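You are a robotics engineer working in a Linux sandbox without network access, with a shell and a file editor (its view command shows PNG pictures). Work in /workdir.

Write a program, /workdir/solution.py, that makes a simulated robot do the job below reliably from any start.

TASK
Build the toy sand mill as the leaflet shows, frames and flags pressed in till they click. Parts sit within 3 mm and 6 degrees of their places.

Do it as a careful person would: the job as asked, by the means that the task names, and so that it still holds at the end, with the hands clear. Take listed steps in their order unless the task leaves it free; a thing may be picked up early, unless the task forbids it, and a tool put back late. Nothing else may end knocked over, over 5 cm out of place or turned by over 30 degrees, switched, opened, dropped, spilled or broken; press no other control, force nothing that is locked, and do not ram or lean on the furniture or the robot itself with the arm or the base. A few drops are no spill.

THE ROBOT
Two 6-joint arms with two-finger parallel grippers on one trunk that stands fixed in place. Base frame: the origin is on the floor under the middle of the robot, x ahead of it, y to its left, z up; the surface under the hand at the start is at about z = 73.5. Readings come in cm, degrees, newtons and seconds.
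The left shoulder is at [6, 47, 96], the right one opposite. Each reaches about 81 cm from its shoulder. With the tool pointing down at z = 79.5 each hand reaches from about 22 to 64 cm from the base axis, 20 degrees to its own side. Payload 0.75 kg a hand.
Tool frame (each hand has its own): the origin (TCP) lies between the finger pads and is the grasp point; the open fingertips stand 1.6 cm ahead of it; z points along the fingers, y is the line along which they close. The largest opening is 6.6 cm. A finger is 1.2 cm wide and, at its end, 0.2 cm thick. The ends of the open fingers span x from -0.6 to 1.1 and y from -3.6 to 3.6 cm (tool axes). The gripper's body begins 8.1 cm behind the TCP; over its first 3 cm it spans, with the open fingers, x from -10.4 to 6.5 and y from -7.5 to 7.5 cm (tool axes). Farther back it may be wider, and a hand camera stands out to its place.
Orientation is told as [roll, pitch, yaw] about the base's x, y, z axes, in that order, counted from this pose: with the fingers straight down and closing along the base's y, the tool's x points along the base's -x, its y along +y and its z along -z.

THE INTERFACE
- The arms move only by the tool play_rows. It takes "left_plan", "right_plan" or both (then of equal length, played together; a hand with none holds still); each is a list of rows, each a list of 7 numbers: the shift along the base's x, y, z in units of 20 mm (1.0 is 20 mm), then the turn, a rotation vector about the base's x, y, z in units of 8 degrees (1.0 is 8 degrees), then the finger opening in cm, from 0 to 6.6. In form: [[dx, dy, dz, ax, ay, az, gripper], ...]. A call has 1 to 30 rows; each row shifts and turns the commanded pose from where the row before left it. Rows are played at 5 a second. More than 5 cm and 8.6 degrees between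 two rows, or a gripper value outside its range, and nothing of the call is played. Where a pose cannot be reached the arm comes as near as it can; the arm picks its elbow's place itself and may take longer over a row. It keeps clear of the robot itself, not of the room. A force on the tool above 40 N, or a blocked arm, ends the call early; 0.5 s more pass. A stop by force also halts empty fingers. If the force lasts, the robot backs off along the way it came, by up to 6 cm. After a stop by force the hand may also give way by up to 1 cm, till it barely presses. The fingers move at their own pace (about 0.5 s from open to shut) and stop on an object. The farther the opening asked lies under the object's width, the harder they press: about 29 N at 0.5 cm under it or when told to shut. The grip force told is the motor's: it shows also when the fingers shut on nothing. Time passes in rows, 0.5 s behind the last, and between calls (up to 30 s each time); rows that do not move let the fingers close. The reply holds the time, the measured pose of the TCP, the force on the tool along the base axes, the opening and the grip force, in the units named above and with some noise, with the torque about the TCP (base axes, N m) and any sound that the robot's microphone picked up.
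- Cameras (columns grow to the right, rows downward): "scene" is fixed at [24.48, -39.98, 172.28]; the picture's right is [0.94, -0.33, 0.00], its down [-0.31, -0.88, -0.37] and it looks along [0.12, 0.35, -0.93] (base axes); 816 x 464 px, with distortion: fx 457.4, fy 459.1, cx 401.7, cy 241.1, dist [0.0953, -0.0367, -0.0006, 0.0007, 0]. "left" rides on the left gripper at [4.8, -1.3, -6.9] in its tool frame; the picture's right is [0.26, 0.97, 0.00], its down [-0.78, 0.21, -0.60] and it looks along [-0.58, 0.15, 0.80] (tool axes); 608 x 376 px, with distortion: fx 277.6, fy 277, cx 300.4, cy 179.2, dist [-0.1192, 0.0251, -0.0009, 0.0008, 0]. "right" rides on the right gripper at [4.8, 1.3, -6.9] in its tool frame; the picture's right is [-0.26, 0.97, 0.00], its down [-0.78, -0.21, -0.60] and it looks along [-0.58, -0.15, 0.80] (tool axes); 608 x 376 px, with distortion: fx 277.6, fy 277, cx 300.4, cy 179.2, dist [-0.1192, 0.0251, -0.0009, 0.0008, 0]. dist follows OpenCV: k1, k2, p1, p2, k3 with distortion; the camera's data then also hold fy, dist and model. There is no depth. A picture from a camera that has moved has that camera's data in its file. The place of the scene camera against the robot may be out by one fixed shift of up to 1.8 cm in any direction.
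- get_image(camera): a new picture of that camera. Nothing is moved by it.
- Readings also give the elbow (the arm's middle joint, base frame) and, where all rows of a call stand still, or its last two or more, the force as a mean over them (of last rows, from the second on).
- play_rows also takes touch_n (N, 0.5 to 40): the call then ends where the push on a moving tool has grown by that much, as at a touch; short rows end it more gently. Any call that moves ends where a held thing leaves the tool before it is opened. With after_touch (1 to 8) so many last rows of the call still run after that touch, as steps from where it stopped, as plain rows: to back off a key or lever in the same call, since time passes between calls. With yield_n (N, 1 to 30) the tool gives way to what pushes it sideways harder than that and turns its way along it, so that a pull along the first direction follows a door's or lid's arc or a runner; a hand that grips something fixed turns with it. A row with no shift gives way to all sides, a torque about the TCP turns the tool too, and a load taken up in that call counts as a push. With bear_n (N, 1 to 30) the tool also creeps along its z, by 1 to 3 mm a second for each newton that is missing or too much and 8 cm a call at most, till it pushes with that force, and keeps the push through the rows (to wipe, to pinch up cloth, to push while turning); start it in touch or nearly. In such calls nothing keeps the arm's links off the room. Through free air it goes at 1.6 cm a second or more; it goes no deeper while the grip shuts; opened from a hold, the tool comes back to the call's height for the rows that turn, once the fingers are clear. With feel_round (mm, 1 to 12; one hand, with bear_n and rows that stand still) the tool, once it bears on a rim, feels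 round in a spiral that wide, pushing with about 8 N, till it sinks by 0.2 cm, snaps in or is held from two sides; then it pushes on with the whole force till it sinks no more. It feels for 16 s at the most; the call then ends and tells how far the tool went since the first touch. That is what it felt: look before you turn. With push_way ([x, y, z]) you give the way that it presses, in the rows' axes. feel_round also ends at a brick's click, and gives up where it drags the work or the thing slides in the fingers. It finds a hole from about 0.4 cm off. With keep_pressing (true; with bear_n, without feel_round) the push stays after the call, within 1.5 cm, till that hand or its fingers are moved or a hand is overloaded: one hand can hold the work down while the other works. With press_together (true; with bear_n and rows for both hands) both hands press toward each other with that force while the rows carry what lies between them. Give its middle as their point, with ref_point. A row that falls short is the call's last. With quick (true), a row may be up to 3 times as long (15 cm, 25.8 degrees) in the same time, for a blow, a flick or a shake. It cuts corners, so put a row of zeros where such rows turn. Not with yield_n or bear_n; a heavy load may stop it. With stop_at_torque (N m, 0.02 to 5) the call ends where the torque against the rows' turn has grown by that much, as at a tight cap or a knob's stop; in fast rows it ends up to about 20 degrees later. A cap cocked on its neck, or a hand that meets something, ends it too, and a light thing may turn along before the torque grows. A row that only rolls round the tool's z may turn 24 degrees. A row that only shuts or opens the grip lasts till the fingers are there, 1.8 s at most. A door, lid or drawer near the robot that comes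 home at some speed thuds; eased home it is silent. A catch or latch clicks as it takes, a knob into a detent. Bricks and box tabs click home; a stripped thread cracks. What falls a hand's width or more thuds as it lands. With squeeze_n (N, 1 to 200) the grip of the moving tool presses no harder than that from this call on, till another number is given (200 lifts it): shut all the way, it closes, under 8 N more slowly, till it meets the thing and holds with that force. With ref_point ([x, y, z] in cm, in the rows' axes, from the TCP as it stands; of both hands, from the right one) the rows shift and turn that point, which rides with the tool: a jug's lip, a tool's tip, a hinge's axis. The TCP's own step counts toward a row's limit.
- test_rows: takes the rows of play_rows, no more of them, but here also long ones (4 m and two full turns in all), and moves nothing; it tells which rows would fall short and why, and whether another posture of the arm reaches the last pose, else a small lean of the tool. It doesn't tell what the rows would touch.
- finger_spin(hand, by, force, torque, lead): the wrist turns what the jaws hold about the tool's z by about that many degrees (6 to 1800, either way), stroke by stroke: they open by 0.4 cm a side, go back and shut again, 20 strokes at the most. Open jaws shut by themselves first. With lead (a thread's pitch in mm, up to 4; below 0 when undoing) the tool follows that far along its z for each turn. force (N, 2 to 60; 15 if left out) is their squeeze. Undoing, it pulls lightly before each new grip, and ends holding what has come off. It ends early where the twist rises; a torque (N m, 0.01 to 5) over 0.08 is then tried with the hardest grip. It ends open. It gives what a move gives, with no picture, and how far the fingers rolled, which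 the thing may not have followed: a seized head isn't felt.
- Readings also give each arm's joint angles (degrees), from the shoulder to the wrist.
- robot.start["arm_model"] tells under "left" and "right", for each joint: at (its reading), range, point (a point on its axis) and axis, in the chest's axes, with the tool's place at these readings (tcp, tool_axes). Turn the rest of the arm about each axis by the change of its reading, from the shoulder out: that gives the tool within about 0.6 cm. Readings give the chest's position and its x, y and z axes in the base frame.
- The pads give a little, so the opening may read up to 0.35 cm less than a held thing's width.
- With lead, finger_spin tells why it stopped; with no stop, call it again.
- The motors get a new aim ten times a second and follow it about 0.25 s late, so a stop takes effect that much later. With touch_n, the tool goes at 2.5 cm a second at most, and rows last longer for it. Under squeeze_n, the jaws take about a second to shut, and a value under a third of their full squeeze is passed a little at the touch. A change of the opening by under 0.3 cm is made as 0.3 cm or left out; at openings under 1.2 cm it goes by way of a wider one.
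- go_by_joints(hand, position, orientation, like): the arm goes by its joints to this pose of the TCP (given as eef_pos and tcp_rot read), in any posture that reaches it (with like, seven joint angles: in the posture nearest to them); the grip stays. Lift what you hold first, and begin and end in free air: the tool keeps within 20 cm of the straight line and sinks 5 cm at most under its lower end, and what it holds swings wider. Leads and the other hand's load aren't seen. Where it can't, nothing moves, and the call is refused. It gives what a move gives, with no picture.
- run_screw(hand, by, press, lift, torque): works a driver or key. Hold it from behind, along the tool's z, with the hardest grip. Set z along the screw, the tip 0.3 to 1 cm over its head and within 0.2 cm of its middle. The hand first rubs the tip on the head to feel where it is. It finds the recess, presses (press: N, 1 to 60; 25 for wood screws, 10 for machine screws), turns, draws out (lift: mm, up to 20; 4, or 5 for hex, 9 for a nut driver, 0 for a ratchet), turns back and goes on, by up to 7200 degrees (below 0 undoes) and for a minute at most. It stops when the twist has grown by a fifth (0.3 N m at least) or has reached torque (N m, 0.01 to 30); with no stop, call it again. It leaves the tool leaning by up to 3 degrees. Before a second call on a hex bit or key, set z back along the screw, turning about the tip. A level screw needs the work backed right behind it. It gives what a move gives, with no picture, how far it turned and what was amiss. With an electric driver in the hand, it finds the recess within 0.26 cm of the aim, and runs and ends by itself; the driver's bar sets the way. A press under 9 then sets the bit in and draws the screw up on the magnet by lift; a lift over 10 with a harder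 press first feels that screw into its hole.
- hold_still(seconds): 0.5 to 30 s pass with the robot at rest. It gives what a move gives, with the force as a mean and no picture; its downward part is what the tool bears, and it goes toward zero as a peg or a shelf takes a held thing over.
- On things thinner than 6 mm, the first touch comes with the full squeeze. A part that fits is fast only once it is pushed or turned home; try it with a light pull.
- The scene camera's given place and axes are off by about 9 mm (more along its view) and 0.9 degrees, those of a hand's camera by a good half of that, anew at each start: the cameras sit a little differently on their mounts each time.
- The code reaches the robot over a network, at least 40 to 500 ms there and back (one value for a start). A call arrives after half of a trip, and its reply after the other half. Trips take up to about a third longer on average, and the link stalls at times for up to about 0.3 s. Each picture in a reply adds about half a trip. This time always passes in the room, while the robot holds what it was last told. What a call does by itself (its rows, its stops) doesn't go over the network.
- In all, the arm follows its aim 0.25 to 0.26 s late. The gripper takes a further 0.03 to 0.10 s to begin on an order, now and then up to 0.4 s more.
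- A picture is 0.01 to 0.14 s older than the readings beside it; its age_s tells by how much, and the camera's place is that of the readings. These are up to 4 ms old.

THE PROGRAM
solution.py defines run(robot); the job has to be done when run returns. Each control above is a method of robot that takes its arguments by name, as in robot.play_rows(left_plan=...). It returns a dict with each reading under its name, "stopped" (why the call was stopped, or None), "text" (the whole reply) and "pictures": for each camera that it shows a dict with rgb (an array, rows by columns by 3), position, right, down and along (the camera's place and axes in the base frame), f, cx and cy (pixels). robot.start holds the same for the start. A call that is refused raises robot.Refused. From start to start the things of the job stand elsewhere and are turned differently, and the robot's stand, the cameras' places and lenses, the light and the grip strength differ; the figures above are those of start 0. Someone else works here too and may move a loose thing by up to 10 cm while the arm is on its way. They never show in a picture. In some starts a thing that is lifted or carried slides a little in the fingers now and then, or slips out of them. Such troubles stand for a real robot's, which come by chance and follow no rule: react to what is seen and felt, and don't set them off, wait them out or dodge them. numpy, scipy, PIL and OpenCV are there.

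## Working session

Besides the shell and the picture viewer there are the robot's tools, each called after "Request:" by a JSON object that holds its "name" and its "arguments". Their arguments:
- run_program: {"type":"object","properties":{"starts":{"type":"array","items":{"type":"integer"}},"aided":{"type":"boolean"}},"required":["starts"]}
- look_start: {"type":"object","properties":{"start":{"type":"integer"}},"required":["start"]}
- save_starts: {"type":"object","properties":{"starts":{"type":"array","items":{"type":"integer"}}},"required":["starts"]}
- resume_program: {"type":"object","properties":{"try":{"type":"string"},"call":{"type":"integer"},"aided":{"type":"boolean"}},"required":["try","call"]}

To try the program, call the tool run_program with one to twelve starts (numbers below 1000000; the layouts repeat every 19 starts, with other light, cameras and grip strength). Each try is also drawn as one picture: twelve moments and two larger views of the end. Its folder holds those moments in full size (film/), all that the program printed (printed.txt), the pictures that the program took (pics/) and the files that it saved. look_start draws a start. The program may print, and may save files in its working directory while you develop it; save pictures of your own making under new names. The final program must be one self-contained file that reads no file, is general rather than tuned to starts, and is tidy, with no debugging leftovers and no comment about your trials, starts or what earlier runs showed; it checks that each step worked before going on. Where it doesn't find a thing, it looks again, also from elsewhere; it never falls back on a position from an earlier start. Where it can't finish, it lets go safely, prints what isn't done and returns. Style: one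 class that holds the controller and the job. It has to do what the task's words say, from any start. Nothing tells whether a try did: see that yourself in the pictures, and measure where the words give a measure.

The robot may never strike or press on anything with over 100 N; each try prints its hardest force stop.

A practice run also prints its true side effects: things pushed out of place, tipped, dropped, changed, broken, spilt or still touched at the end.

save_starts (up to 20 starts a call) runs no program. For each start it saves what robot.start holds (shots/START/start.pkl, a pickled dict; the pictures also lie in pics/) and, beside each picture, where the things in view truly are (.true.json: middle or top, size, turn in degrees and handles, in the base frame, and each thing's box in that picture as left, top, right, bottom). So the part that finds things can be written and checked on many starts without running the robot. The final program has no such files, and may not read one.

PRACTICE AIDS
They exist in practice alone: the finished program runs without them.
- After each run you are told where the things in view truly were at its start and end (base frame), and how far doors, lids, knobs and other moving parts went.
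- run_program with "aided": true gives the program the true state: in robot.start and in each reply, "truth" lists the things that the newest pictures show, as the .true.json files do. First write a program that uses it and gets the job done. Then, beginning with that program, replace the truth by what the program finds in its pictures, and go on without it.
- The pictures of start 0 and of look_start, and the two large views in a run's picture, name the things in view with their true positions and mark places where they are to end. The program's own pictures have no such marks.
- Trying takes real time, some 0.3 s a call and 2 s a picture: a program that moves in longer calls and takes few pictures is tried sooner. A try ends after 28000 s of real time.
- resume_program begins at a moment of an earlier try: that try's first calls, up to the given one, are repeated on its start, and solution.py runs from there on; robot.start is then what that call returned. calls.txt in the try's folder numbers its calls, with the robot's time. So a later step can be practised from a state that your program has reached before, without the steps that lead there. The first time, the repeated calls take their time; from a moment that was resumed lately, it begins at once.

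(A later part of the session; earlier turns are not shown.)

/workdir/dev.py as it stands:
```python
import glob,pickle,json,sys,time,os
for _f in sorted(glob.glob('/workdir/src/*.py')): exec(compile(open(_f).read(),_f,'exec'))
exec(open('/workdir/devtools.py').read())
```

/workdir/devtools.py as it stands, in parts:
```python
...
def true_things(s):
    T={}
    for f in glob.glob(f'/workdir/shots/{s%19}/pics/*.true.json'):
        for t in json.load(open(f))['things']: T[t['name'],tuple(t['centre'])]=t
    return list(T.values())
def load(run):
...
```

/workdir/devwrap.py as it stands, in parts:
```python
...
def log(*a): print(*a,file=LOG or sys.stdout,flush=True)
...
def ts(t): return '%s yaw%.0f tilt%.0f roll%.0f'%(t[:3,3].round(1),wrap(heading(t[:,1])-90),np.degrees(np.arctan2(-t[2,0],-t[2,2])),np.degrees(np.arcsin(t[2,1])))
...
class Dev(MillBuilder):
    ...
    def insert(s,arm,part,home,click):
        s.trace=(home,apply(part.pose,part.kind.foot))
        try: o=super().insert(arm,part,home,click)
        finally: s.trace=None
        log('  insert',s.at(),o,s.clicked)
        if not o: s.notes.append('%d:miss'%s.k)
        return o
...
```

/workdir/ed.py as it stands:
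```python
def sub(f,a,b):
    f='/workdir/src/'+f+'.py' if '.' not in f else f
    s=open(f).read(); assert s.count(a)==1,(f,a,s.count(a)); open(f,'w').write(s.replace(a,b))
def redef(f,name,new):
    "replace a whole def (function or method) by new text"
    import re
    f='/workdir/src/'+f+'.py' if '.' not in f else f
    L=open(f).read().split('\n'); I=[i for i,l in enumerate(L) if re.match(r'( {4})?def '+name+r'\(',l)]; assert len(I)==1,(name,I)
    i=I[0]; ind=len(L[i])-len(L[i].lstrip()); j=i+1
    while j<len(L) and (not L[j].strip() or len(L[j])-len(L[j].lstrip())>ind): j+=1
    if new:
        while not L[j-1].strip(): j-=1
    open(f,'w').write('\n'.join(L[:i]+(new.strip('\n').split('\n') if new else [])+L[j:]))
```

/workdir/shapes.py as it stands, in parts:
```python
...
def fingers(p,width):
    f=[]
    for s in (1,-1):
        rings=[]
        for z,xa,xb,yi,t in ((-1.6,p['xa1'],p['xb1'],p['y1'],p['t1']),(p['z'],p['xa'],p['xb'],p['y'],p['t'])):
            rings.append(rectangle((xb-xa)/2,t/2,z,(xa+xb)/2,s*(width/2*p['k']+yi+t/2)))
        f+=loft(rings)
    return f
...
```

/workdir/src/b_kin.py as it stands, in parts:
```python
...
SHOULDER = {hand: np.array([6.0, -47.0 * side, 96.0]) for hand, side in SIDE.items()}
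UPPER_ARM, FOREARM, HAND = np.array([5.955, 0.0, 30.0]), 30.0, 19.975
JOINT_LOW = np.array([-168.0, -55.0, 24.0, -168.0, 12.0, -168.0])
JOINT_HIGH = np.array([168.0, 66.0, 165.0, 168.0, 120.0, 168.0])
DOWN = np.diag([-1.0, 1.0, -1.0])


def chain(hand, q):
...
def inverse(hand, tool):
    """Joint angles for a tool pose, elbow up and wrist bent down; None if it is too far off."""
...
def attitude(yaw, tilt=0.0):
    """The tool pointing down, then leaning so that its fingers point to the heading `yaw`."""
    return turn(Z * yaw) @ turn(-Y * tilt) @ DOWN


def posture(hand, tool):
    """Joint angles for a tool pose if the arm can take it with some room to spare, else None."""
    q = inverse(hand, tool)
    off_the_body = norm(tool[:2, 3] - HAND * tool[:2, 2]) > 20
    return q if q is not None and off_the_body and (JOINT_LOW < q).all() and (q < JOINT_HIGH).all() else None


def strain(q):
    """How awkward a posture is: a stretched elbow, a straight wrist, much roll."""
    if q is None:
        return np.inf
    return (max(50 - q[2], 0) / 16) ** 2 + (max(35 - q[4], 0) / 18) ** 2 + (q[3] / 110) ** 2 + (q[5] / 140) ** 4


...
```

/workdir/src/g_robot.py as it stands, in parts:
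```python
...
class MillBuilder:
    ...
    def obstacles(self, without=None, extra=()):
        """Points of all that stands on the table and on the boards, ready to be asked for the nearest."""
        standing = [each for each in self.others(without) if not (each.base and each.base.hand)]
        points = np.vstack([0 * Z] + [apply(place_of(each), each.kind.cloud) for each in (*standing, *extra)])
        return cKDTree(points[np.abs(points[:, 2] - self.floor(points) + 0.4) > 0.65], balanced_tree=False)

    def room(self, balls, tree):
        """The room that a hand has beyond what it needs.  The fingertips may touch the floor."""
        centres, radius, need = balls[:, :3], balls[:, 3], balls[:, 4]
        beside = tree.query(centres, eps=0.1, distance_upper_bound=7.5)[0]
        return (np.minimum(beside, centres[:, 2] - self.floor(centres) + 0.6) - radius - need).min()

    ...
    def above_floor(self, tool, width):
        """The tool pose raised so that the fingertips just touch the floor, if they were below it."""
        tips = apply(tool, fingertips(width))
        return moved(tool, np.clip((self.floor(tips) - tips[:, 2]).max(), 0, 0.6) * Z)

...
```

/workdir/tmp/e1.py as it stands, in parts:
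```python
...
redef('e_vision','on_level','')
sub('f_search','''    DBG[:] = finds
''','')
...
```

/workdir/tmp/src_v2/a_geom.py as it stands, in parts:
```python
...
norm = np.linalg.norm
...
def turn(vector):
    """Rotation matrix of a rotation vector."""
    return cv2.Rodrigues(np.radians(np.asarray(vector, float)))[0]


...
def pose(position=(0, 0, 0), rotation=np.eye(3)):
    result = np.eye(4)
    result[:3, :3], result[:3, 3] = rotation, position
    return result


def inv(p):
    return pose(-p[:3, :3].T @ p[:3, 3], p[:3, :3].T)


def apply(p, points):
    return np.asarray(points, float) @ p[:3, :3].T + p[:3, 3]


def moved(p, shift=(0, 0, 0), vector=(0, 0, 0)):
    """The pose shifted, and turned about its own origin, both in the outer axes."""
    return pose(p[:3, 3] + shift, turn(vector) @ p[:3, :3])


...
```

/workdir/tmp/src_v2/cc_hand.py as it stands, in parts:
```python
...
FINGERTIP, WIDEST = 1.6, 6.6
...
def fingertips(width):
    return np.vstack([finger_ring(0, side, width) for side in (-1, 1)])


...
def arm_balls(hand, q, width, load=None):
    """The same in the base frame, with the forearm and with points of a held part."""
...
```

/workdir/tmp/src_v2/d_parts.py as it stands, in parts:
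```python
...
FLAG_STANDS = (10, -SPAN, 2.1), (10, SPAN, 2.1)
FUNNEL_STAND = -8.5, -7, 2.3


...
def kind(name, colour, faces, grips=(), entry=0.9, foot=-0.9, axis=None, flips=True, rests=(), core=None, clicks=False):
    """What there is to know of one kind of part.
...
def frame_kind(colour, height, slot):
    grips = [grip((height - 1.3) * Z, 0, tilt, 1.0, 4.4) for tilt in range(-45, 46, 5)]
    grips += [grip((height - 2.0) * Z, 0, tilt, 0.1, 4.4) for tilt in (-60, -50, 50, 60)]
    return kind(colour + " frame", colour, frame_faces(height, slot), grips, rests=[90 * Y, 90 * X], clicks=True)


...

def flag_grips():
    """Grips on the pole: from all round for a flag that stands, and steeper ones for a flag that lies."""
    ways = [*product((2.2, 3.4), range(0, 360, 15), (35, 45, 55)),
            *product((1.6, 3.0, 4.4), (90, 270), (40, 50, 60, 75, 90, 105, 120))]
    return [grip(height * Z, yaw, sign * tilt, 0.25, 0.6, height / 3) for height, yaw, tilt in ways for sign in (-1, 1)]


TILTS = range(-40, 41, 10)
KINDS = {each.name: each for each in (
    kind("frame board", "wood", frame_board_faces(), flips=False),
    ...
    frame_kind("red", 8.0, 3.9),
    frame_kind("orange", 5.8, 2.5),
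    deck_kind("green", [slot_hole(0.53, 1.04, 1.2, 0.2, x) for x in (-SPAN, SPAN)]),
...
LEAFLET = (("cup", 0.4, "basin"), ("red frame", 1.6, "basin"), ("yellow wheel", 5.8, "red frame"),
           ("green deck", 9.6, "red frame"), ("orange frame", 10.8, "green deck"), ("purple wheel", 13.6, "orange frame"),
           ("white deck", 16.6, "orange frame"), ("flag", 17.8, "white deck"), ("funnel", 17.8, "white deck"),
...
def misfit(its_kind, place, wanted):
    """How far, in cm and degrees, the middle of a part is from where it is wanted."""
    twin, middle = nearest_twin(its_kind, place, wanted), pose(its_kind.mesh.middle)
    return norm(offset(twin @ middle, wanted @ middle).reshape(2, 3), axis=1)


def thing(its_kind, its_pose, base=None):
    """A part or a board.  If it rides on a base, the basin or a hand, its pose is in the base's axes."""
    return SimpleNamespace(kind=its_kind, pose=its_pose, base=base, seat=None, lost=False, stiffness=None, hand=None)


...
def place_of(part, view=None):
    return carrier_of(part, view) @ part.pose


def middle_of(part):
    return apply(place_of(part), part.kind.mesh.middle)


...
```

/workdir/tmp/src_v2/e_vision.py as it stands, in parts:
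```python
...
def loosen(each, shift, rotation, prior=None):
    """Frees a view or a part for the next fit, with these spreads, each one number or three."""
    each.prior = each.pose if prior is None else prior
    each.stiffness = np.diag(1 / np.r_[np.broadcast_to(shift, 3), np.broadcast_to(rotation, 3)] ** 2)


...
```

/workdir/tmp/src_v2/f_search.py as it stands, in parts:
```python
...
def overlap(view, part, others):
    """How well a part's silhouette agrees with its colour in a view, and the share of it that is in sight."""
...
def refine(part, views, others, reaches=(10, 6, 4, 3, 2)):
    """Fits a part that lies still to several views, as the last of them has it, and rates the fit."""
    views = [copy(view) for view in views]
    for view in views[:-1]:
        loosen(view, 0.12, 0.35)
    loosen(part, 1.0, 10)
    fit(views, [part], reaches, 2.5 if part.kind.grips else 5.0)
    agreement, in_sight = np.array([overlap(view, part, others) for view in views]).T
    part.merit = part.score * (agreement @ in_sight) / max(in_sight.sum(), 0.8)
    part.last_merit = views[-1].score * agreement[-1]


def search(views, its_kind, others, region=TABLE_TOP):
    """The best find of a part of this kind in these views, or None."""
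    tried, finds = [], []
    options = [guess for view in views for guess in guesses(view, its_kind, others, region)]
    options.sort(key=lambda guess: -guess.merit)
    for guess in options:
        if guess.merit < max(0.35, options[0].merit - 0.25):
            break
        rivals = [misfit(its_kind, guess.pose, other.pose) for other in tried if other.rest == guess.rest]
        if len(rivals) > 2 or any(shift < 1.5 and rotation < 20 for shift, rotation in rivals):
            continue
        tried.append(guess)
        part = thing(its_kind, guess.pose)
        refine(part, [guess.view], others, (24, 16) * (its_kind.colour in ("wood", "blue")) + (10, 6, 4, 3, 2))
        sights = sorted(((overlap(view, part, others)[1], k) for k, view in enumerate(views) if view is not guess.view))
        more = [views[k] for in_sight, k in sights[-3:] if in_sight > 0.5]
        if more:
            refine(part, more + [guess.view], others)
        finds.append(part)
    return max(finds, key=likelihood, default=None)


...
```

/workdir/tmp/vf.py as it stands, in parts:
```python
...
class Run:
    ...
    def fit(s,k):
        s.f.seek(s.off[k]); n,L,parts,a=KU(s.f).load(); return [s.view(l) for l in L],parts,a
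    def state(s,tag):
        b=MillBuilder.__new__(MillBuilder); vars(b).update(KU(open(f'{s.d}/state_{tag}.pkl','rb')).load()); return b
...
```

```bash
cd /workdir && cat > tmp/f15.py <<'E'
import sys; sys.path.insert(0,'/workdir/tmp')
from vf import *
r=Run('014_start15'); b=r.state('plan659')
part=[t for t in b.things if t.kind.name=='flag' and t.seat is None][0]
print(middle_of(part), part.pose.round(2))
place=place_of(part)
tree=b.obstacles(part,[thing(part.kind,place)])
for n,g in enumerate(part.kind.grips):
    tool=place@g.tool
    if tool[2,2]<-0.3 and abs(tool[2,1])<0.75:
        q=inverse('right',tool)
        if q is None: continue
        t=b.above_floor(tool,1.8); q=inverse('right',t)
        print(n,ts(tool),None if q is None else (q.round(),round(b.room(arm_balls('right',q,1.8),tree),2),round(strain(q),1)), posture('right',t) is not None, posture('right',moved(t,2.5*Z)) is not None)
for s in range(19):
    for t in true_things(s):
        if t['name']=='green flag':
            c=np.array(t['centre']); d=min(norm((c-x)[:2]) for x in SHOULDER.values())
            if d>50: print(s,t['centre'],t['yaw'],t['tilt'],'r %.1f'%d, t.get('size'))
E
python tmp/f15.py
```

```text
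[ 63.72 -24.88  73.87] [[  0.84   0.05   0.54  61.07]
 [  0.55  -0.06  -0.84 -22.62]
 [ -0.01   1.    -0.08  74.14]
 [  0.     0.     0.     1.  ]]
50 [ 62.2 -25.5  74.9] yaw121 tilt50 roll-29 (array([   5.,   78.,   32.,   57.,   82., -144.]), np.float64(0.14), np.float64(2.7)) False False
52 [ 62.1 -25.3  75. ] yaw121 tilt40 roll-29 (array([   7.,   66.,   51.,   53.,   68., -148.]), np.float64(0.15), np.float64(1.5)) False True
54 [ 62.2 -25.7  74.6] yaw119 tilt61 roll-44 (array([   3.,   88.,   20.,   69.,   89., -156.]), np.float64(-1.99), np.float64(5.5)) False False
56 [ 62.  -25.6  74.7] yaw119 tilt51 roll-44 (array([   4.,   71.,   50.,   68.,   73., -168.]), np.float64(-0.78), np.float64(2.5)) False False
58 [ 61.8 -25.4  74.8] yaw119 tilt41 roll-44 (array([   5.,   63.,   65.,   70.,   60., -173.]), np.float64(-0.59), np.float64(2.7)) False False
123 [ 62.6 -25.7  74.5] yaw-59 tilt-50 roll29 (array([ 5., 81., 27., 56., 83., 38.]), np.float64(-0.35), np.float64(2.4)) False False
125 [ 62.5 -25.6  74.7] yaw-59 tilt-40 roll29 (array([ 7., 68., 48., 53., 69., 33.]), np.float64(0.17), np.float64(0.2)) False True
129 [ 62.5 -25.7  74.4] yaw-61 tilt-51 roll44 (array([ 3., 73., 47., 68., 74., 13.]), np.float64(-1.12), np.float64(0.4)) False False
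131 [ 62.3 -25.7  74.6] yaw-61 tilt-41 roll44 (array([ 5., 64., 63., 69., 60.,  8.]), np.float64(-0.88), np.float64(0.4)) True True
194 [ 62.9 -26.5  74.8] yaw121 tilt50 roll-29 (array([   4.,   81.,   25.,   56.,   85., -141.]), np.float64(0.15), np.float64(3.8)) False False
196 [ 62.7 -26.3  75. ] yaw121 tilt40 roll-29 (array([   6.,   68.,   47.,   52.,   70., -147.]), np.float64(0.16), np.float64(1.5)) False True
200 [ 62.7 -26.6  74.7] yaw119 tilt51 roll-44 (array([   3.,   73.,   46.,   67.,   75., -167.]), np.float64(-0.87), np.float64(2.4)) False False
202 [ 62.5 -26.4  74.8] yaw119 tilt41 roll-44 (array([   4.,   64.,   62.,   69.,   61., -172.]), np.float64(-0.68), np.float64(2.7)) False False
269 [ 63.1 -26.6  74.6] yaw-59 tilt-40 roll29 (array([ 6., 70., 45., 52., 70., 33.]), np.float64(0.17), np.float64(0.3)) False False
273 [ 63.1 -26.7  74.3] yaw-61 tilt-51 roll44 (array([ 2., 75., 43., 67., 75., 15.]), np.float64(-1.21), np.float64(0.6)) False False
275 [ 63.  -26.7  74.5] yaw-61 tilt-41 roll44 (array([ 4., 65., 60., 68., 62.,  9.]), np.float64(-0.97), np.float64(0.4)) True True
298 [ 61.7 -23.5  75.3] yaw123 tilt-11 roll1 (array([ 26.,  73.,  25., -11.,  82., -95.]), np.float64(0.38), np.float64(2.6)) False False
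300 [ 61.5 -23.2  75.1] yaw123 tilt-26 roll1 (array([ 31.,  72.,  30., -26.,  79., -87.]), np.float64(0.24), np.float64(1.8)) False False
313 [ 62.  -24.   75.4] yaw-57 tilt11 roll-1 (array([ 26.,  73.,  24., -11.,  82.,  84.]), np.float64(0.41), np.float64(2.8)) False False
315 [ 61.8 -23.7  75.4] yaw-57 tilt26 roll-1 (array([ 31.,  72.,  30., -26.,  79.,  93.]), np.float64(0.29), np.float64(1.9)) False False
326 [ 62.4 -24.7  75.2] yaw123 tilt-11 roll1 (array([ 25.,  75.,  22., -11.,  83., -97.]), np.float64(0.41), np.float64(3.3)) False False
328 [ 62.2 -24.4  75. ] yaw123 tilt-26 roll1 (array([ 30.,  73.,  29., -26.,  79., -88.]), np.float64(0.41), np.float64(1.9)) False False
341 [ 62.7 -25.2  75.3] yaw-57 tilt11 roll-1 (array([ 25.,  75.,  20., -11.,  84.,  82.]), np.float64(0.41), np.float64(3.6)) False False
343 [ 62.5 -24.9  75.3] yaw-57 tilt26 roll-1 (array([ 30.,  73.,  29., -26.,  79.,  92.]), np.float64(0.41), np.float64(2.0)) False False
354 [ 63.2 -25.8  75.1] yaw123 tilt-11 roll1 (array([ 24.,  78.,  16., -11.,  85., -99.]), np.float64(0.4), np.float64(4.7)) False False
356 [ 63.  -25.6  74.9] yaw123 tilt-26 roll1 (array([ 29.,  73.,  28., -26.,  79., -89.]), np.float64(0.4), np.float64(2.1)) False False
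371 [ 63.3 -26.   75.1] yaw-57 tilt26 roll-1 (array([ 28.,  73.,  28., -26.,  79.,  90.]), np.float64(0.4), np.float64(2.2)) False False
0 [58.4, -36.1, 74.5] 7.0 93 r 53.5 [3.2, 1.3, 8.5]
1 [64.2, -31.4, 74.8] -176.0 93 r 60.3 [3.2, 1.3, 8.5]
2 [55.8, -22.4, 74.3] 36.0 90 r 55.5 [3.2, 1.3, 8.5]
3 [54.8, -13.4, 74.7] -178.0 94 r 59.2 [3.2, 1.3, 8.5]
3 [53.2, -29.9, 74.8] 108.0 93 r 50.2 [3.2, 1.3, 8.5]
4 [62.8, -35.3, 73.9] 174.0 93 r 58.0 [3.2, 1.3, 8.5]
6 [61.6, -30.8, 73.9] -88.0 93 r 57.9 [3.2, 1.3, 8.5]
7 [55.7, -38.8, 73.9] 5.0 93 r 50.4 [3.2, 1.3, 8.5]
8 [61.9, -18.8, 74.4] 75.0 94 r 62.6 [3.2, 1.3, 8.5]
9 [57.8, -32.3, 74.5] 167.0 74 r 53.8 [3.2, 1.3, 8.5]
10 [54.4, -28.8, 74.4] 117.0 83 r 51.7 [3.2, 1.3, 8.5]
11 [57.6, -25.7, 74.8] -6.0 93 r 55.8 [3.2, 1.3, 8.5]
12 [55.4, -39.2, 73.9] 175.0 93 r 50.0 [3.2, 1.3, 8.5]
13 [58.7, -14.4, 74.5] 114.0 76 r 62.0 [3.2, 1.3, 8.5]
14 [64.7, -22.0, 73.9] -88.0 93 r 63.8 [3.2, 1.3, 8.5]
15 [62.9, -25.0, 73.9] 33.0 93 r 61.0 [3.2, 1.3, 8.5]
16 [62.1, -38.9, 73.9] 176.0 93 r 56.7 [3.2, 1.3, 8.5]
17 [61.8, -22.4, 73.9] -145.0 93 r 61.0 [3.2, 1.3, 8.5]
17 [55.2, -35.2, 74.3] -55.0 82 r 50.6 [3.2, 1.3, 8.5]
18 [56.5, -36.6, 73.9] -166.0 93 r 51.6 [3.2, 1.3, 8.5]
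```

```bash
cd /workdir && python - <<'E'
import pickle
s=pickle.load(open('shots/0/start.pkl','rb'))
m=s['arm_model']['right']
print(m if not isinstance(m,dict) else {k:v for k,v in m.items()})
E
grep -h "^BASIN" runs/01[0-4]*/log.txt | cut -c1-220; grep -h "out of reach\|limit" runs/0*/log.txt | cut -c1-260 | head
```

```text
{'at': [50.23, 6.61, 0.0, 83.41, 0.1, 90.77, 49.95], 'range': [[-175.0, 175.0], [-104.0, 70.0], [0.0, 0.0], [2.0, 178.0], [-175.0, 175.0], [-105.0, 126.0], [-175.0, 175.0]], 'point': [[6.0, -47.0, -4.8], [6.0, -47.0, 0.0], [6.0, -47.0, 0.0], [11.99, -39.8, 29.12], [24.79, -24.43, 29.11], [31.18, -16.74, 29.11], [31.08, -16.84, 18.63]], 'axis': [[0.0, 0.0, 1.0], [-0.7686, 0.6397, 0.0], [0.0, 0.0, 0.0], [-0.7686, 0.6397, 0.0], [0.6397, 0.7686, -0.0003], [-0.7686, 0.6397, 0.0018], [-0.0102, -0.0095, -0.9999]], 'slides': [False, False, False, False, False, False, False], 'tcp': [30.99, -16.93, 9.13], 'tool_axes': [[-0.9999, -0.0041, 0.0094], [-0.0042, 0.9999, -0.0094], [-0.0094, -0.0095, -0.9999]]}
BASIN [26 t36 cpu50] [array([-1.42, -0.41, -0.05,  3.3 ,  1.04, -2.13]), array([ 0.44,  0.12, -0.34, -0.49, -0.59,  5.09])]
BASIN [26 t34 cpu45] [array([-0.52, -0.  , -0.74,  3.52, -0.61, -0.89]), array([ 0.28,  0.41, -0.71, -3.12,  1.71,  0.97])]
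BASIN [26 t33 cpu47] [array([ 0.59,  0.66, -1.16, -3.49,  0.12, -0.71]), array([ 1.68,  0.78, -1.2 , -3.15, -2.06, -2.99])]
BASIN [26 t36 cpu62] [array([-1.37, -0.31, -0.18,  3.22,  1.04, -2.08]), array([ 0.37,  0.11, -0.32, -0.48, -0.62,  5.05])]
BASIN [26 t38 cpu57] [array([-0.52,  0.35, -0.82,  0.77, -0.27, -2.67]), array([ 0.36,  0.4 , -0.76, -0.55, -1.53,  2.23])]
BASIN [26 t37 cpu61] [array([-0.54, -0.06, -0.11, -0.1 ,  1.08,  0.57]), array([ 0.53,  0.1 , -0.22, -0.22, -1.52,  1.32])]
BASIN [26 t33 cpu60] [array([ 0.53,  0.57, -1.03, -3.43,  0.1 , -0.69]), array([ 1.71,  0.88, -1.34, -3.17, -2.  , -3.03])]
BASIN [26 t34 cpu57] [array([ 0.33,  0.55, -1.18, -1.5 ,  0.29,  1.01]), array([-0.82, -0.09, -0.07,  2.3 , -0.86, -3.32])]
BASIN [26 t35 cpu60] [array([-0.11,  0.28, -0.62, -0.9 ,  2.7 , -0.48]), array([-1.06, -0.32,  0.11,  3.46,  0.28,  3.46])]
  !! [61 t118 cpu53] ["right hand out of reach, approached as far as the arm can: row 20 (row 20: the arm would meet the robot's body; short by 1.3 cm and 1.0 degrees)"]
  !! [62 t111 cpu48] ["right hand out of reach, approached as far as the arm can: row 13 (row 13: the arm would meet the robot's body; short by 3.8 cm and 8.0 degrees)"]
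  !! [57 t107 cpu49] ['stops so far: 1, the hardest at 40 N', 'stopped in row 4 (left hand): the force on the tool passed its limit at 40 N (the readings are from after the stop); the commanded pose is now the measured one']
RuntimeError: the left arm stopped: stopped in row 4 (left hand): the force on the tool passed its limit at 40 N (the readings are from after the stop); the commanded pose is now the measured one
  !! [68 t132 cpu62] ["right hand out of reach, approached as far as the arm can: row 21 (row 21: the arm would meet the robot's body; short by 1.1 cm and 1.0 degrees)"]
MISHAP [69 t133 cpu62] the right arm stopped short: out of reach
  !! [97 t176 cpu65] ["right hand out of reach, approached as far as the arm can: row 1 (row 1: the arm would meet the robot's body; short by 1.4 cm and 0.0 degrees)"]
MISHAP [98 t177 cpu65] the right arm stopped short: out of reach
  !! [125 t217 cpu68] ["right hand out of reach, approached as far as the arm can: row 1 (row 1: the arm would meet the robot's body; short by 1.7 cm and 1.0 degrees)"]
MISHAP [126 t218 cpu68] the right arm stopped short: out of reach
```

```bash
cd /workdir && python - <<'E'
import re,glob,collections,numpy as np
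D=collections.defaultdict(list)
for f in glob.glob('runs/014*/log.txt'):
    for l in open(f):
        m=re.match(r'\s+fit#(\d+) (.*?) (held)? s([\d.]+) n(\d+)',l)
        if m: D[m[2],m[3],'base' in l.split('|')[1]].append((float(m[4]),int(m[5]),f[5:-8]+':'+m[1]))
for k,v in sorted(D.items(),key=str):
    if k[1] or k[2]:
        v.sort(); print(k,len(v),'med',v[len(v)//2][:2],v[:3])
E
grep -h "heard" runs/014*/log.txt | sed 's/.*\] \[//' | sed 's/[0-9.]\+/N/g' | sort | uniq -c; grep -h "pop" runs/014*/log.txt | cut -c1-300
```

```text
('basin', 'held', False) 6 med (0.99, 154) [(0.77, 154, '014_start16:3'), (0.78, 135, '014_start4:3'), (0.98, 88, '014_start9:3')]
('cup', 'held', False) 10 med (0.97, 62) [(0.94, 66, '014_start15:15'), (0.95, 71, '014_start15:23'), (0.96, 69, '014_start9:7')]
('cup', 'held', True) 10 med (0.75, 90) [(0.4, 53, '014_start0:9'), (0.58, 68, '014_start4:9'), (0.64, 72, '014_start16:9')]
('cup', None, True) 5 med (0.69, 83) [(0.67, 84, '014_start5:10'), (0.68, 86, '014_start4:10'), (0.69, 83, '014_start16:10')]
('flag', 'held', False) 15 med (0.79, 49) [(0.17, 10, '014_start4:79'), (0.44, 28, '014_start4:88'), (0.5, 34, '014_start4:72')]
('flag', 'held', True) 55 med (0.92, 109) [(0.24, 25, '014_start4:80'), (0.24, 25, '014_start4:81'), (0.51, 56, '014_start4:73')]
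('flag', None, True) 12 med (0.89, 178) [(0.54, 52, '014_start4:82'), (0.68, 97, '014_start4:75'), (0.75, 120, '014_start5:117')]
('funnel', 'held', False) 5 med (0.73, 82) [(0.64, 62, '014_start5:130'), (0.73, 73, '014_start4:95'), (0.73, 82, '014_start15:106')]
('funnel', 'held', True) 15 med (0.89, 164) [(0.8, 128, '014_start9:123'), (0.82, 152, '014_start16:109'), (0.84, 147, '014_start5:133')]
('funnel', None, True) 5 med (0.92, 154) [(0.91, 159, '014_start5:134'), (0.91, 171, '014_start15:110'), (0.92, 154, '014_start4:99')]
('green deck', 'held', False) 5 med (0.84, 169) [(0.77, 151, '014_start9:35'), (0.8, 187, '014_start16:35'), (0.84, 169, '014_start4:35')]
('green deck', 'held', True) 10 med (0.86, 316) [(0.82, 289, '014_start4:37'), (0.83, 289, '014_start4:36'), (0.83, 319, '014_start16:36')]
('green deck', None, True) 5 med (0.9, 326) [(0.88, 306, '014_start4:38'), (0.89, 324, '014_start16:38'), (0.9, 326, '014_start9:38')]
('orange frame', 'held', False) 10 med (0.81, 114) [(0.74, 112, '014_start4:42'), (0.79, 95, '014_start5:67'), (0.8, 116, '014_start9:42')]
('orange frame', 'held', True) 28 med (0.86, 165) [(0.76, 200, '014_start5:61'), (0.77, 204, '014_start5:59'), (0.77, 204, '014_start5:62')]
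('orange frame', None, True) 10 med (0.86, 193) [(0.81, 196, '014_start5:63'), (0.84, 171, '014_start5:70'), (0.85, 192, '014_start9:47')]
('purple wheel', 'held', False) 5 med (0.73, 74) [(0.68, 69, '014_start4:56'), (0.69, 82, '014_start9:58'), (0.73, 74, '014_start5:74')]
('purple wheel', 'held', True) 10 med (0.81, 159) [(0.78, 157, '014_start16:58'), (0.78, 159, '014_start15:80'), (0.78, 170, '014_start9:60')]
('purple wheel', None, True) 5 med (0.72, 116) [(0.6, 90, '014_start15:82'), (0.63, 96, '014_start4:59'), (0.72, 116, '014_start5:77')]
('red frame', 'held', False) 12 med (0.81, 142) [(0.65, 74, '014_start9:21'), (0.77, 115, '014_start9:14'), (0.78, 93, '014_start4:21')]
('red frame', 'held', True) 40 med (0.88, 268) [(0.78, 155, '014_start15:36'), (0.81, 163, '014_start15:38'), (0.83, 172, '014_start15:41')]
('red frame', None, True) 11 med (0.88, 237) [(0.77, 154, '014_start15:43'), (0.85, 164, '014_start9:24'), (0.86, 216, '014_start0:17')]
('sieve', 'held', False) 5 med (0.97, 58) [(0.94, 77, '014_start9:129'), (0.96, 52, '014_start15:114'), (0.97, 58, '014_start16:114')]
('sieve', 'held', True) 15 med (0.85, 110) [(0.76, 102, '014_start4:106'), (0.81, 137, '014_start16:115'), (0.82, 107, '014_start5:140')]
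('sieve', None, True) 5 med (0.97, 131) [(0.93, 129, '014_start16:118'), (0.97, 123, '014_start4:107'), (0.97, 131, '014_start9:133')]
('white deck', 'held', False) 5 med (0.89, 120) [(0.81, 111, '014_start9:65'), (0.83, 148, '014_start4:63'), (0.89, 120, '014_start15:86')]
('white deck', 'held', True) 18 med (0.8, 273) [(0.65, 216, '014_start9:66'), (0.67, 225, '014_start9:67'), (0.71, 237, '014_start5:85')]
('white deck', None, True) 5 med (0.79, 264) [(0.76, 237, '014_start15:89'), (0.79, 252, '014_start9:68'), (0.79, 264, '014_start16:66')]
('yellow wheel', 'held', False) 5 med (0.71, 87) [(0.63, 84, '014_start16:28'), (0.66, 83, '014_start9:28'), (0.71, 87, '014_start4:28')]
('yellow wheel', 'held', True) 10 med (0.79, 180) [(0.63, 139, '014_start4:29'), (0.72, 165, '014_start9:29'), (0.73, 162, '014_start15:49')]
('yellow wheel', None, True) 5 med (0.74, 158) [(0.63, 118, '014_start4:31'), (0.68, 129, '014_start9:31'), (0.74, 158, '014_start16:31')]
      1 'heard: pop, snap', 'stops so far: N, the hardest at N N']
      2 'heard: snap', 'stops so far: N, the hardest at N N']
     26 'heard: snap']
      1 'heard: snap, pop, pop']
      1 'heard: snap, snap']
  !! [425 t518 cpu86] ['heard: snap, pop, pop']
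  !! [527 t749 cpu141] ['heard: pop, snap', 'stops so far: 1, the hardest at 40 N']
```

```bash
cd /workdir && S=380 C=4 PAD=60 python tmp/vf.py 014_start4 79b 79 72 88 80 73; sed -n '/fit#78 /,/fit#83 /p' runs/014_start4/log.txt | cut -c1-200
```

```text
79 flag 0.17 [ 64.55 -31.04  75.62] [  -5.2 -128.8  122. ]
72 flag 0.50 [ 55.79 -37.91  77.37] [ -1.5  -1.4 -95.7]
88 flag 0.44 [ 55.53 -38.05  77.71] [ -1.5   0.6 -27.1]
80 flag 0.24 [ 55.26 -39.14  78.52] [-0.4  0.1 -2.8]
73 flag 0.51 [34.31 -2.76 93.87] [ -1.1  -0.  131.1]
  fit#78 flag  s0.84 n176 [-0.07  0.34 -0.02  4.12 -0.89  0.35] | views [0.72 0.97]
    nudge [ 0.07 -0.11  0.41  1.92 -0.55  0.76]
    nudge [ 0.16  0.11 -0.03  0.22 -0.21  0.1 ]
    nudge [ 0.05  0.08  0.13  0.14 -0.2  -0.07]
    nudge [-0.22  0.06 -0.04  0.23  0.29  0.34]
    nudge [-0.13  0.03 -0.21  0.07  0.01  0.24]
    nudge [-0.1   0.03 -0.22  0.08  0.07  0.3 ]
  fit#79 flag held s0.17 n10 [-0.07 -0.01 -0.05 -1.39  1.79  0.73] | views [0.17]
  travel [442 t594 cpu112] r [ 55.3 -40.2  81.7] yaw-92 tilt-43 roll-1 q [-8. 44. 82. 46. 68. 62.] err 0.3 0.7
  fit#80 flag held s0.24 n25 [ 0.07  0.01 -0.12 -1.51  0.24  1.69] | base s0.86 [-0.59 -0.16 -0.29  0.14 -0.19 -0.39] | views [0.67]
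    nudge [ 0.05  0.2  -0.09  0.87  0.18  0.49]
    nudge [ 0.23  0.02  0.07  0.33 -0.2   0.15]
  fit#81 flag held s0.24 n25 [ 0.01  0.04 -0.04 -0.89  0.04  0.67] | base s0.87 [-0.   -0.    0.    0.01 -0.05 -0.  ] | views [0.68]
    nudge [ 0.01 -0.04  0.09  0.38  0.43  0.34]
     at [-0.15 -0.14  1.1 ]
     at [0.07 0.08 1.12]
     at [0.15 0.1  1.  ]
     at [0.23 0.1  1.04]
   creep [451 t601 cpu112] 4 [ 0.51  0.41 -0.14] [-0.1  -0.08  0.01  0.3   0.67  0.19]
     at [0.12 0.13 0.7 ]
     at [0.1  0.12 0.09]
     at [0.14 0.1  0.05]
   push [454 t605 cpu112] [-0.  -0.  -2.5] [ 0.03 -0.02  0.05 -0.01 -0.14 -0.13] [2.4, -0.1, 7.2] w 0.43
     at [0.13 0.09 0.02]
   push [455 t606 cpu112] [0. 0. 0.] [-0.   -0.01 -0.02  0.02  0.13 -0.16] [0.8, -0.1, -1.1] w 0.43
  insert [455 t606 cpu112] True False
  fit#82 flag  s0.54 n52 [-0.09 -0.09 -0.35 -1.29  0.3  -0.5 ] | base s0.85 [-0.02 -0.02 -0.05  0.01  0.14 -0.  ] | views [0.76]
 placed [458 t610 cpu112] flag [0.33 1.68] [10.03 -4.2   1.78] [-1.5 -0.3 -0.7] TRUE [-36.28   9.63   5.4 ] y-162 t0 [ 5.17 -0.17 21.2 ] y-2 t0 basin [37.8, -5.7, 74.3] 133.0
 plan [458 t610 cpu114] flag [ 56.76 -37.9   78.31] right [ 55.4 -37.5  78.4] yaw-47 tilt36 roll-1 w 0.6 direct
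  travel [459 t616 cpu114] r [ 54.4 -36.   87.4] yaw-17 tilt-0 roll0 q [13. 34. 77.  1. 70. 29.] err 0.4 0.7
  fit#83 flag  s0.74 n60 [  0.14  -0.06  -0.69   1.98   1.79 -14.22] | views [0.74]
```

View /workdir/tmp/m.png

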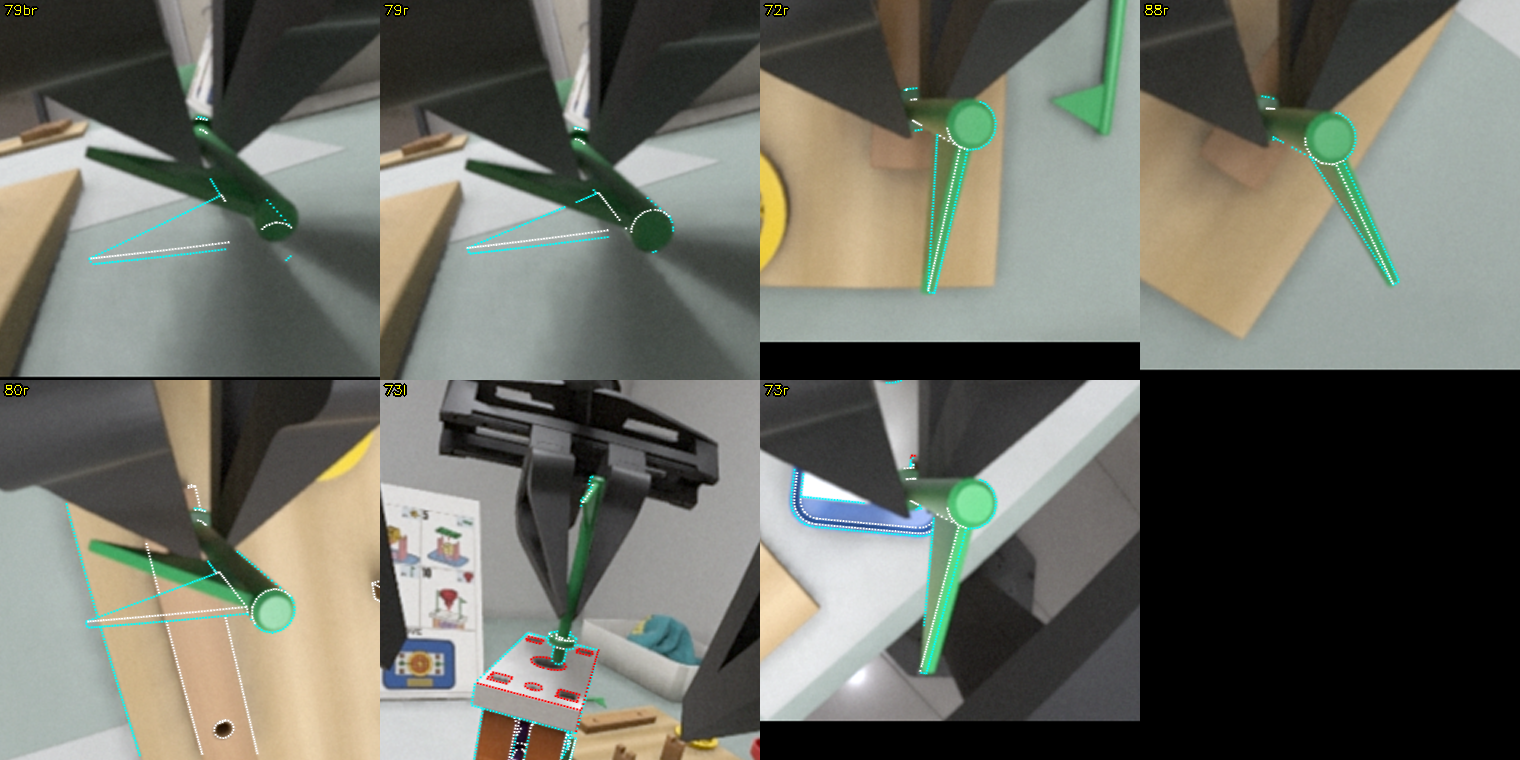

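```bash
cd /workdir && cp -r src tmp/src_v3 && cat > tmp/e20.py <<'E'
import sys; sys.path.insert(0,'/workdir')
from ed import *
# kinematics
sub('b_kin','JOINT_HIGH = np.array([168.0, 66.0,','JOINT_HIGH = np.array([168.0, 67.0,')
sub('b_kin','''DOWN = np.diag([-1.0, 1.0, -1.0])
''','''DOWN = np.diag([-1.0, 1.0, -1.0])
BULK = (0, 0, -HAND), (0, -6.3, -9.3), (0, 6.3, -9.3), (5.4, 0, -7.7), (-9.2, 0, -11.8)     # A hand's outmost points.
''')
sub('b_kin','off_the_body = norm(tool[:2, 3] - HAND * tool[:2, 2]) > 20','off_the_body = norm(apply(tool, BULK)[:, :2], axis=1).min() > 20')
# hand: clutter
sub('d_parts','''FUNNEL_STAND = -8.5, -7, 2.3
''','''FUNNEL_STAND = -8.5, -7, 2.3
''')
redef('d_parts','grip','''
def grip(point, yaw, tilt, depth, width, cost=0.0, skew=0.0):
    """A way to hold a part: the pads close on `point`, which lies `depth` behind the fingertips.

    With no yaw they close along the part's y, and a tilt lowers the hand's camera.  `before` is the
    same for the open fingers.  These may come askew about the part's y, and turn it as they close.
    """
    tool = pose(point, attitude(yaw, tilt)) @ pose((-0.3, 0, depth - FINGERTIP))
    cost += min((tilt / 35) ** 2, 3)
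    before = SimpleNamespace(tool=pose(point, turn(skew * Y)) @ inv(pose(point)) @ tool,
                             width=width + abs(skew) / 30, cost=cost + abs(skew) / 6)
    return SimpleNamespace(tool=tool, width=width, cost=cost, before=before)
''')
redef('d_parts','flag_grips','''
def flag_grips():
    """Grips on the pole: from all round for a flag that stands, steeper ones if it lies, askew if it lies far off."""
    ways = [*product((2.2, 3.4), range(0, 360, 15), (35, 45, 55), [0]),
            *product((1.6, 3.0, 4.4), (90, 270), (40, 50, 60, 75, 90, 105, 120), [0]),
            *product([3.0], (90, 270), (45, 60, 120, 135), (-28, 28))]
    return [grip(height * Z, yaw, sign * tilt, 0.25, 0.6, height / 3, skew)
            for height, yaw, tilt, skew in ways for sign in (-1, 1)]
''')
sub('d_parts','frame_kind("orange", 5.8, 2.5)','frame_kind("orange", 5.8, 2.6)')
sub('d_parts','("purple wheel", 13.6,','("purple wheel", 13.7,')
sub('f_search','    part.last_merit = views[-1].score * agreement[-1]\n','    part.last_score = views[-1].score\n')
sub('f_search','''def search(views''','''def fit_held(part, view):
    """Finds how a part sits in the fingers.  It can slide, roll, and swing about the line along which they close."""
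    pads, starts, finds = pose(0.7 * FINGERTIP * Z), [part.pose], []
    for by in (-18, 18, -36, 36):
        starts += [pads @ pose(rotation=turn(by * Y)) @ inv(pads) @ part.pose, part.pose @ pose(rotation=turn(by * Z))]
    for start in starts:
        find = thing(part.kind, start, part.base)
        loosen(find, (0.4, 0.15, 0.4), 8)
        fit([view], [find], (24, 16, 10, 6, 4, 3, 2))
        find.merit = (0.3 + find.score) * overlap(view, find, [])[0] - 0.01 * len(finds)
        finds.append(find)
        if find.score > 0.6 and find.merit > 0.6:
            break
    part.pose = max(finds, key=lambda each: each.merit).pose


def search(views''')
E
python tmp/e20.py && cat > tmp/fh.py <<'E'
import sys; sys.path.insert(0,'/workdir/tmp')
from vf import *
import re
rng=np.random.default_rng(0)
for run in ('014_start4','014_start5'):
    r=Run(run)
    for l in open(r.d+'/log.txt'):
        m=re.match(r'\s+fit#(\d+) (.*?) held s',l)
        if not m or 'base' in l: continue
        V,P,A=r.fit(int(m[1])); p=P[0]; p0=p.pose; t=time.time(); fit_held(p,V[0]); t=time.time()-t; p1=p.pose
        out=[]
        for k in range(5):
            pads=pose(1.1*Z)
            p.pose=moved(pads@pose(rotation=turn(rng.uniform(-25,25)*Y))@inv(pads)@p1,rng.uniform(-.5,.5,3)*(1,0,1)); fit_held(p,V[0]); out.append(misfit(p.kind,p.pose,p1))
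        p.pose=p1
        print(run,m[1],m[2],misfit(p.kind,p1,p0),'ov %.2f t%.1f'%(overlap(V[0],p,[])[0],t),np.array(out).T.round(1).tolist())
E
python tmp/fh.py
```

```text
014_start4 3 basin [0.16 0.66] ov 0.98 t0.2 [[0.0, 0.0, 0.0, 0.4, 0.0], [0.0, 0.0, 0.0, 3.5, 0.0]]
014_start4 7 cup [0.12 0.18] ov 0.99 t0.0 [[0.9, 0.0, 0.0, 0.0, 0.0], [44.1, 0.0, 0.0, 0.2, 0.0]]
014_start4 14 red frame [0.11 0.26] ov 0.92 t0.1 [[0.0, 0.0, 0.0, 0.0, 0.0], [0.0, 0.0, 0.3, 0.0, 0.0]]
014_start4 21 red frame [0.32 0.41] ov 0.92 t0.1 [[0.0, 0.0, 0.0, 0.0, 0.0], [0.1, 0.0, 0.0, 0.1, 0.1]]
014_start4 28 yellow wheel [0.15 1.63] ov 0.74 t0.1 [[0.1, 0.3, 0.3, 0.4, 0.3], [0.3, 1.0, 1.9, 4.2, 1.0]]
014_start4 35 green deck [0.11 0.37] ov 0.95 t0.0 [[0.0, 0.0, 0.0, 0.0, 0.0], [0.0, 0.0, 0.0, 0.0, 0.0]]
014_start4 42 orange frame [0.16 1.96] ov 0.90 t0.1 [[0.0, 0.0, 0.0, 0.0, 0.0], [0.0, 0.1, 1.0, 0.0, 0.1]]
014_start4 49 orange frame [0.15 0.61] ov 0.90 t0.0 [[0.0, 0.0, 0.0, 0.0, 0.0], [0.0, 0.0, 0.0, 0.3, 0.0]]
014_start4 56 purple wheel [0.15 2.51] ov 0.74 t0.0 [[0.1, 0.1, 0.0, 0.1, 0.0], [0.0, 0.7, 0.3, 0.0, 0.2]]
014_start4 63 white deck [0.04 0.4 ] ov 0.68 t0.1 [[0.0, 0.3, 0.0, 0.0, 0.0], [0.0, 1.1, 0.0, 0.0, 0.0]]
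014_start4 72 flag [0.44 5.25] ov 0.85 t0.2 [[0.6, 1.0, 0.1, 0.0, 0.0], [1.7, 2.4, 0.4, 0.3, 0.2]]
014_start4 79 flag [ 1.2  31.74] ov 0.80 t0.1 [[2.1, 0.1, 0.1, 0.1, 0.3], [60.5, 0.7, 0.5, 0.9, 3.4]]
014_start4 88 flag [0.11 1.11] ov 0.69 t0.1 [[0.9, 0.2, 0.1, 0.8, 0.0], [2.0, 2.4, 2.1, 4.7, 2.7]]
014_start4 95 funnel [0.1  0.29] ov 0.95 t0.0 [[0.0, 0.0, 0.0, 0.0, 0.0], [0.2, 0.0, 0.1, 0.0, 0.2]]
014_start4 103 sieve [0.15 0.51] ov 0.87 t0.0 [[0.0, 0.0, 0.0, 0.0, 0.0], [0.1, 0.3, 0.2, 0.1, 0.3]]
014_start5 3 basin [0.09 0.4 ] ov 0.87 t0.1 [[0.0, 0.0, 0.0, 0.0, 0.0], [0.0, 0.0, 0.0, 0.0, 0.0]]
014_start5 7 cup [0.05 6.2 ] ov 0.98 t0.0 [[0.0, 0.0, 0.0, 0.0, 0.0], [0.1, 0.1, 0.1, 0.1, 0.2]]
014_start5 14 red frame [0.21 0.42] ov 0.92 t0.1 [[0.0, 0.0, 0.0, 0.0, 0.0], [0.0, 0.0, 0.0, 0.0, 0.0]]
014_start5 21 red frame [0.22 0.54] ov 0.93 t0.1 [[0.0, 0.0, 0.0, 0.0, 0.0], [0.0, 0.0, 0.0, 0.1, 0.0]]
014_start5 37 red frame [0.26 0.62] ov 0.93 t0.0 [[0.0, 0.0, 0.0, 0.0, 0.0], [0.0, 0.0, 0.0, 0.0, 0.0]]
014_start5 44 yellow wheel [0.4 1.3] ov 0.76 t0.0 [[0.0, 0.0, 0.0, 0.0, 0.0], [0.0, 0.0, 0.0, 0.0, 0.0]]
014_start5 51 green deck [0.27 0.15] ov 0.96 t0.0 [[0.0, 0.0, 0.0, 0.0, 0.0], [0.0, 0.0, 0.0, 0.0, 0.0]]
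014_start5 58 orange frame [0.15 0.68] ov 0.91 t0.0 [[0.0, 0.0, 0.0, 0.0, 0.0], [0.0, 0.0, 0.0, 0.0, 0.0]]
014_start5 67 orange frame [0.21 0.42] ov 0.89 t0.1 [[0.0, 0.0, 0.0, 0.0, 0.0], [0.0, 0.0, 0.0, 0.1, 0.0]]
014_start5 74 purple wheel [0.29 1.74] ov 0.75 t0.1 [[0.0, 0.0, 0.0, 0.0, 0.0], [0.1, 0.1, 0.0, 0.0, 0.0]]
014_start5 84 white deck [0.17 0.6 ] ov 0.50 t0.5 [[0.0, 0.0, 0.0, 0.0, 0.0], [0.0, 0.0, 0.0, 0.0, 0.0]]
014_start5 97 flag [0.08 2.1 ] ov 0.82 t0.1 [[0.2, 0.2, 0.2, 0.1, 0.0], [3.4, 1.3, 3.5, 0.3, 0.2]]
014_start5 104 flag [0.23 2.03] ov 0.77 t0.1 [[0.0, 0.0, 0.0, 0.7, 0.0], [0.2, 0.7, 0.3, 3.4, 0.2]]
014_start5 121 flag [0.18 1.1 ] ov 0.92 t0.1 [[0.0, 0.0, 0.1, 0.0, 0.2], [1.0, 2.5, 2.6, 1.8, 7.0]]
014_start5 130 funnel [0.15 4.31] ov 0.95 t0.0 [[0.0, 0.0, 0.0, 0.0, 0.0], [1.1, 1.3, 0.3, 1.5, 1.2]]
014_start5 138 sieve [0.08 0.45] ov 0.88 t0.0 [[0.0, 0.0, 0.2, 0.0, 0.0], [0.8, 0.1, 16.4, 0.3, 0.1]]
```

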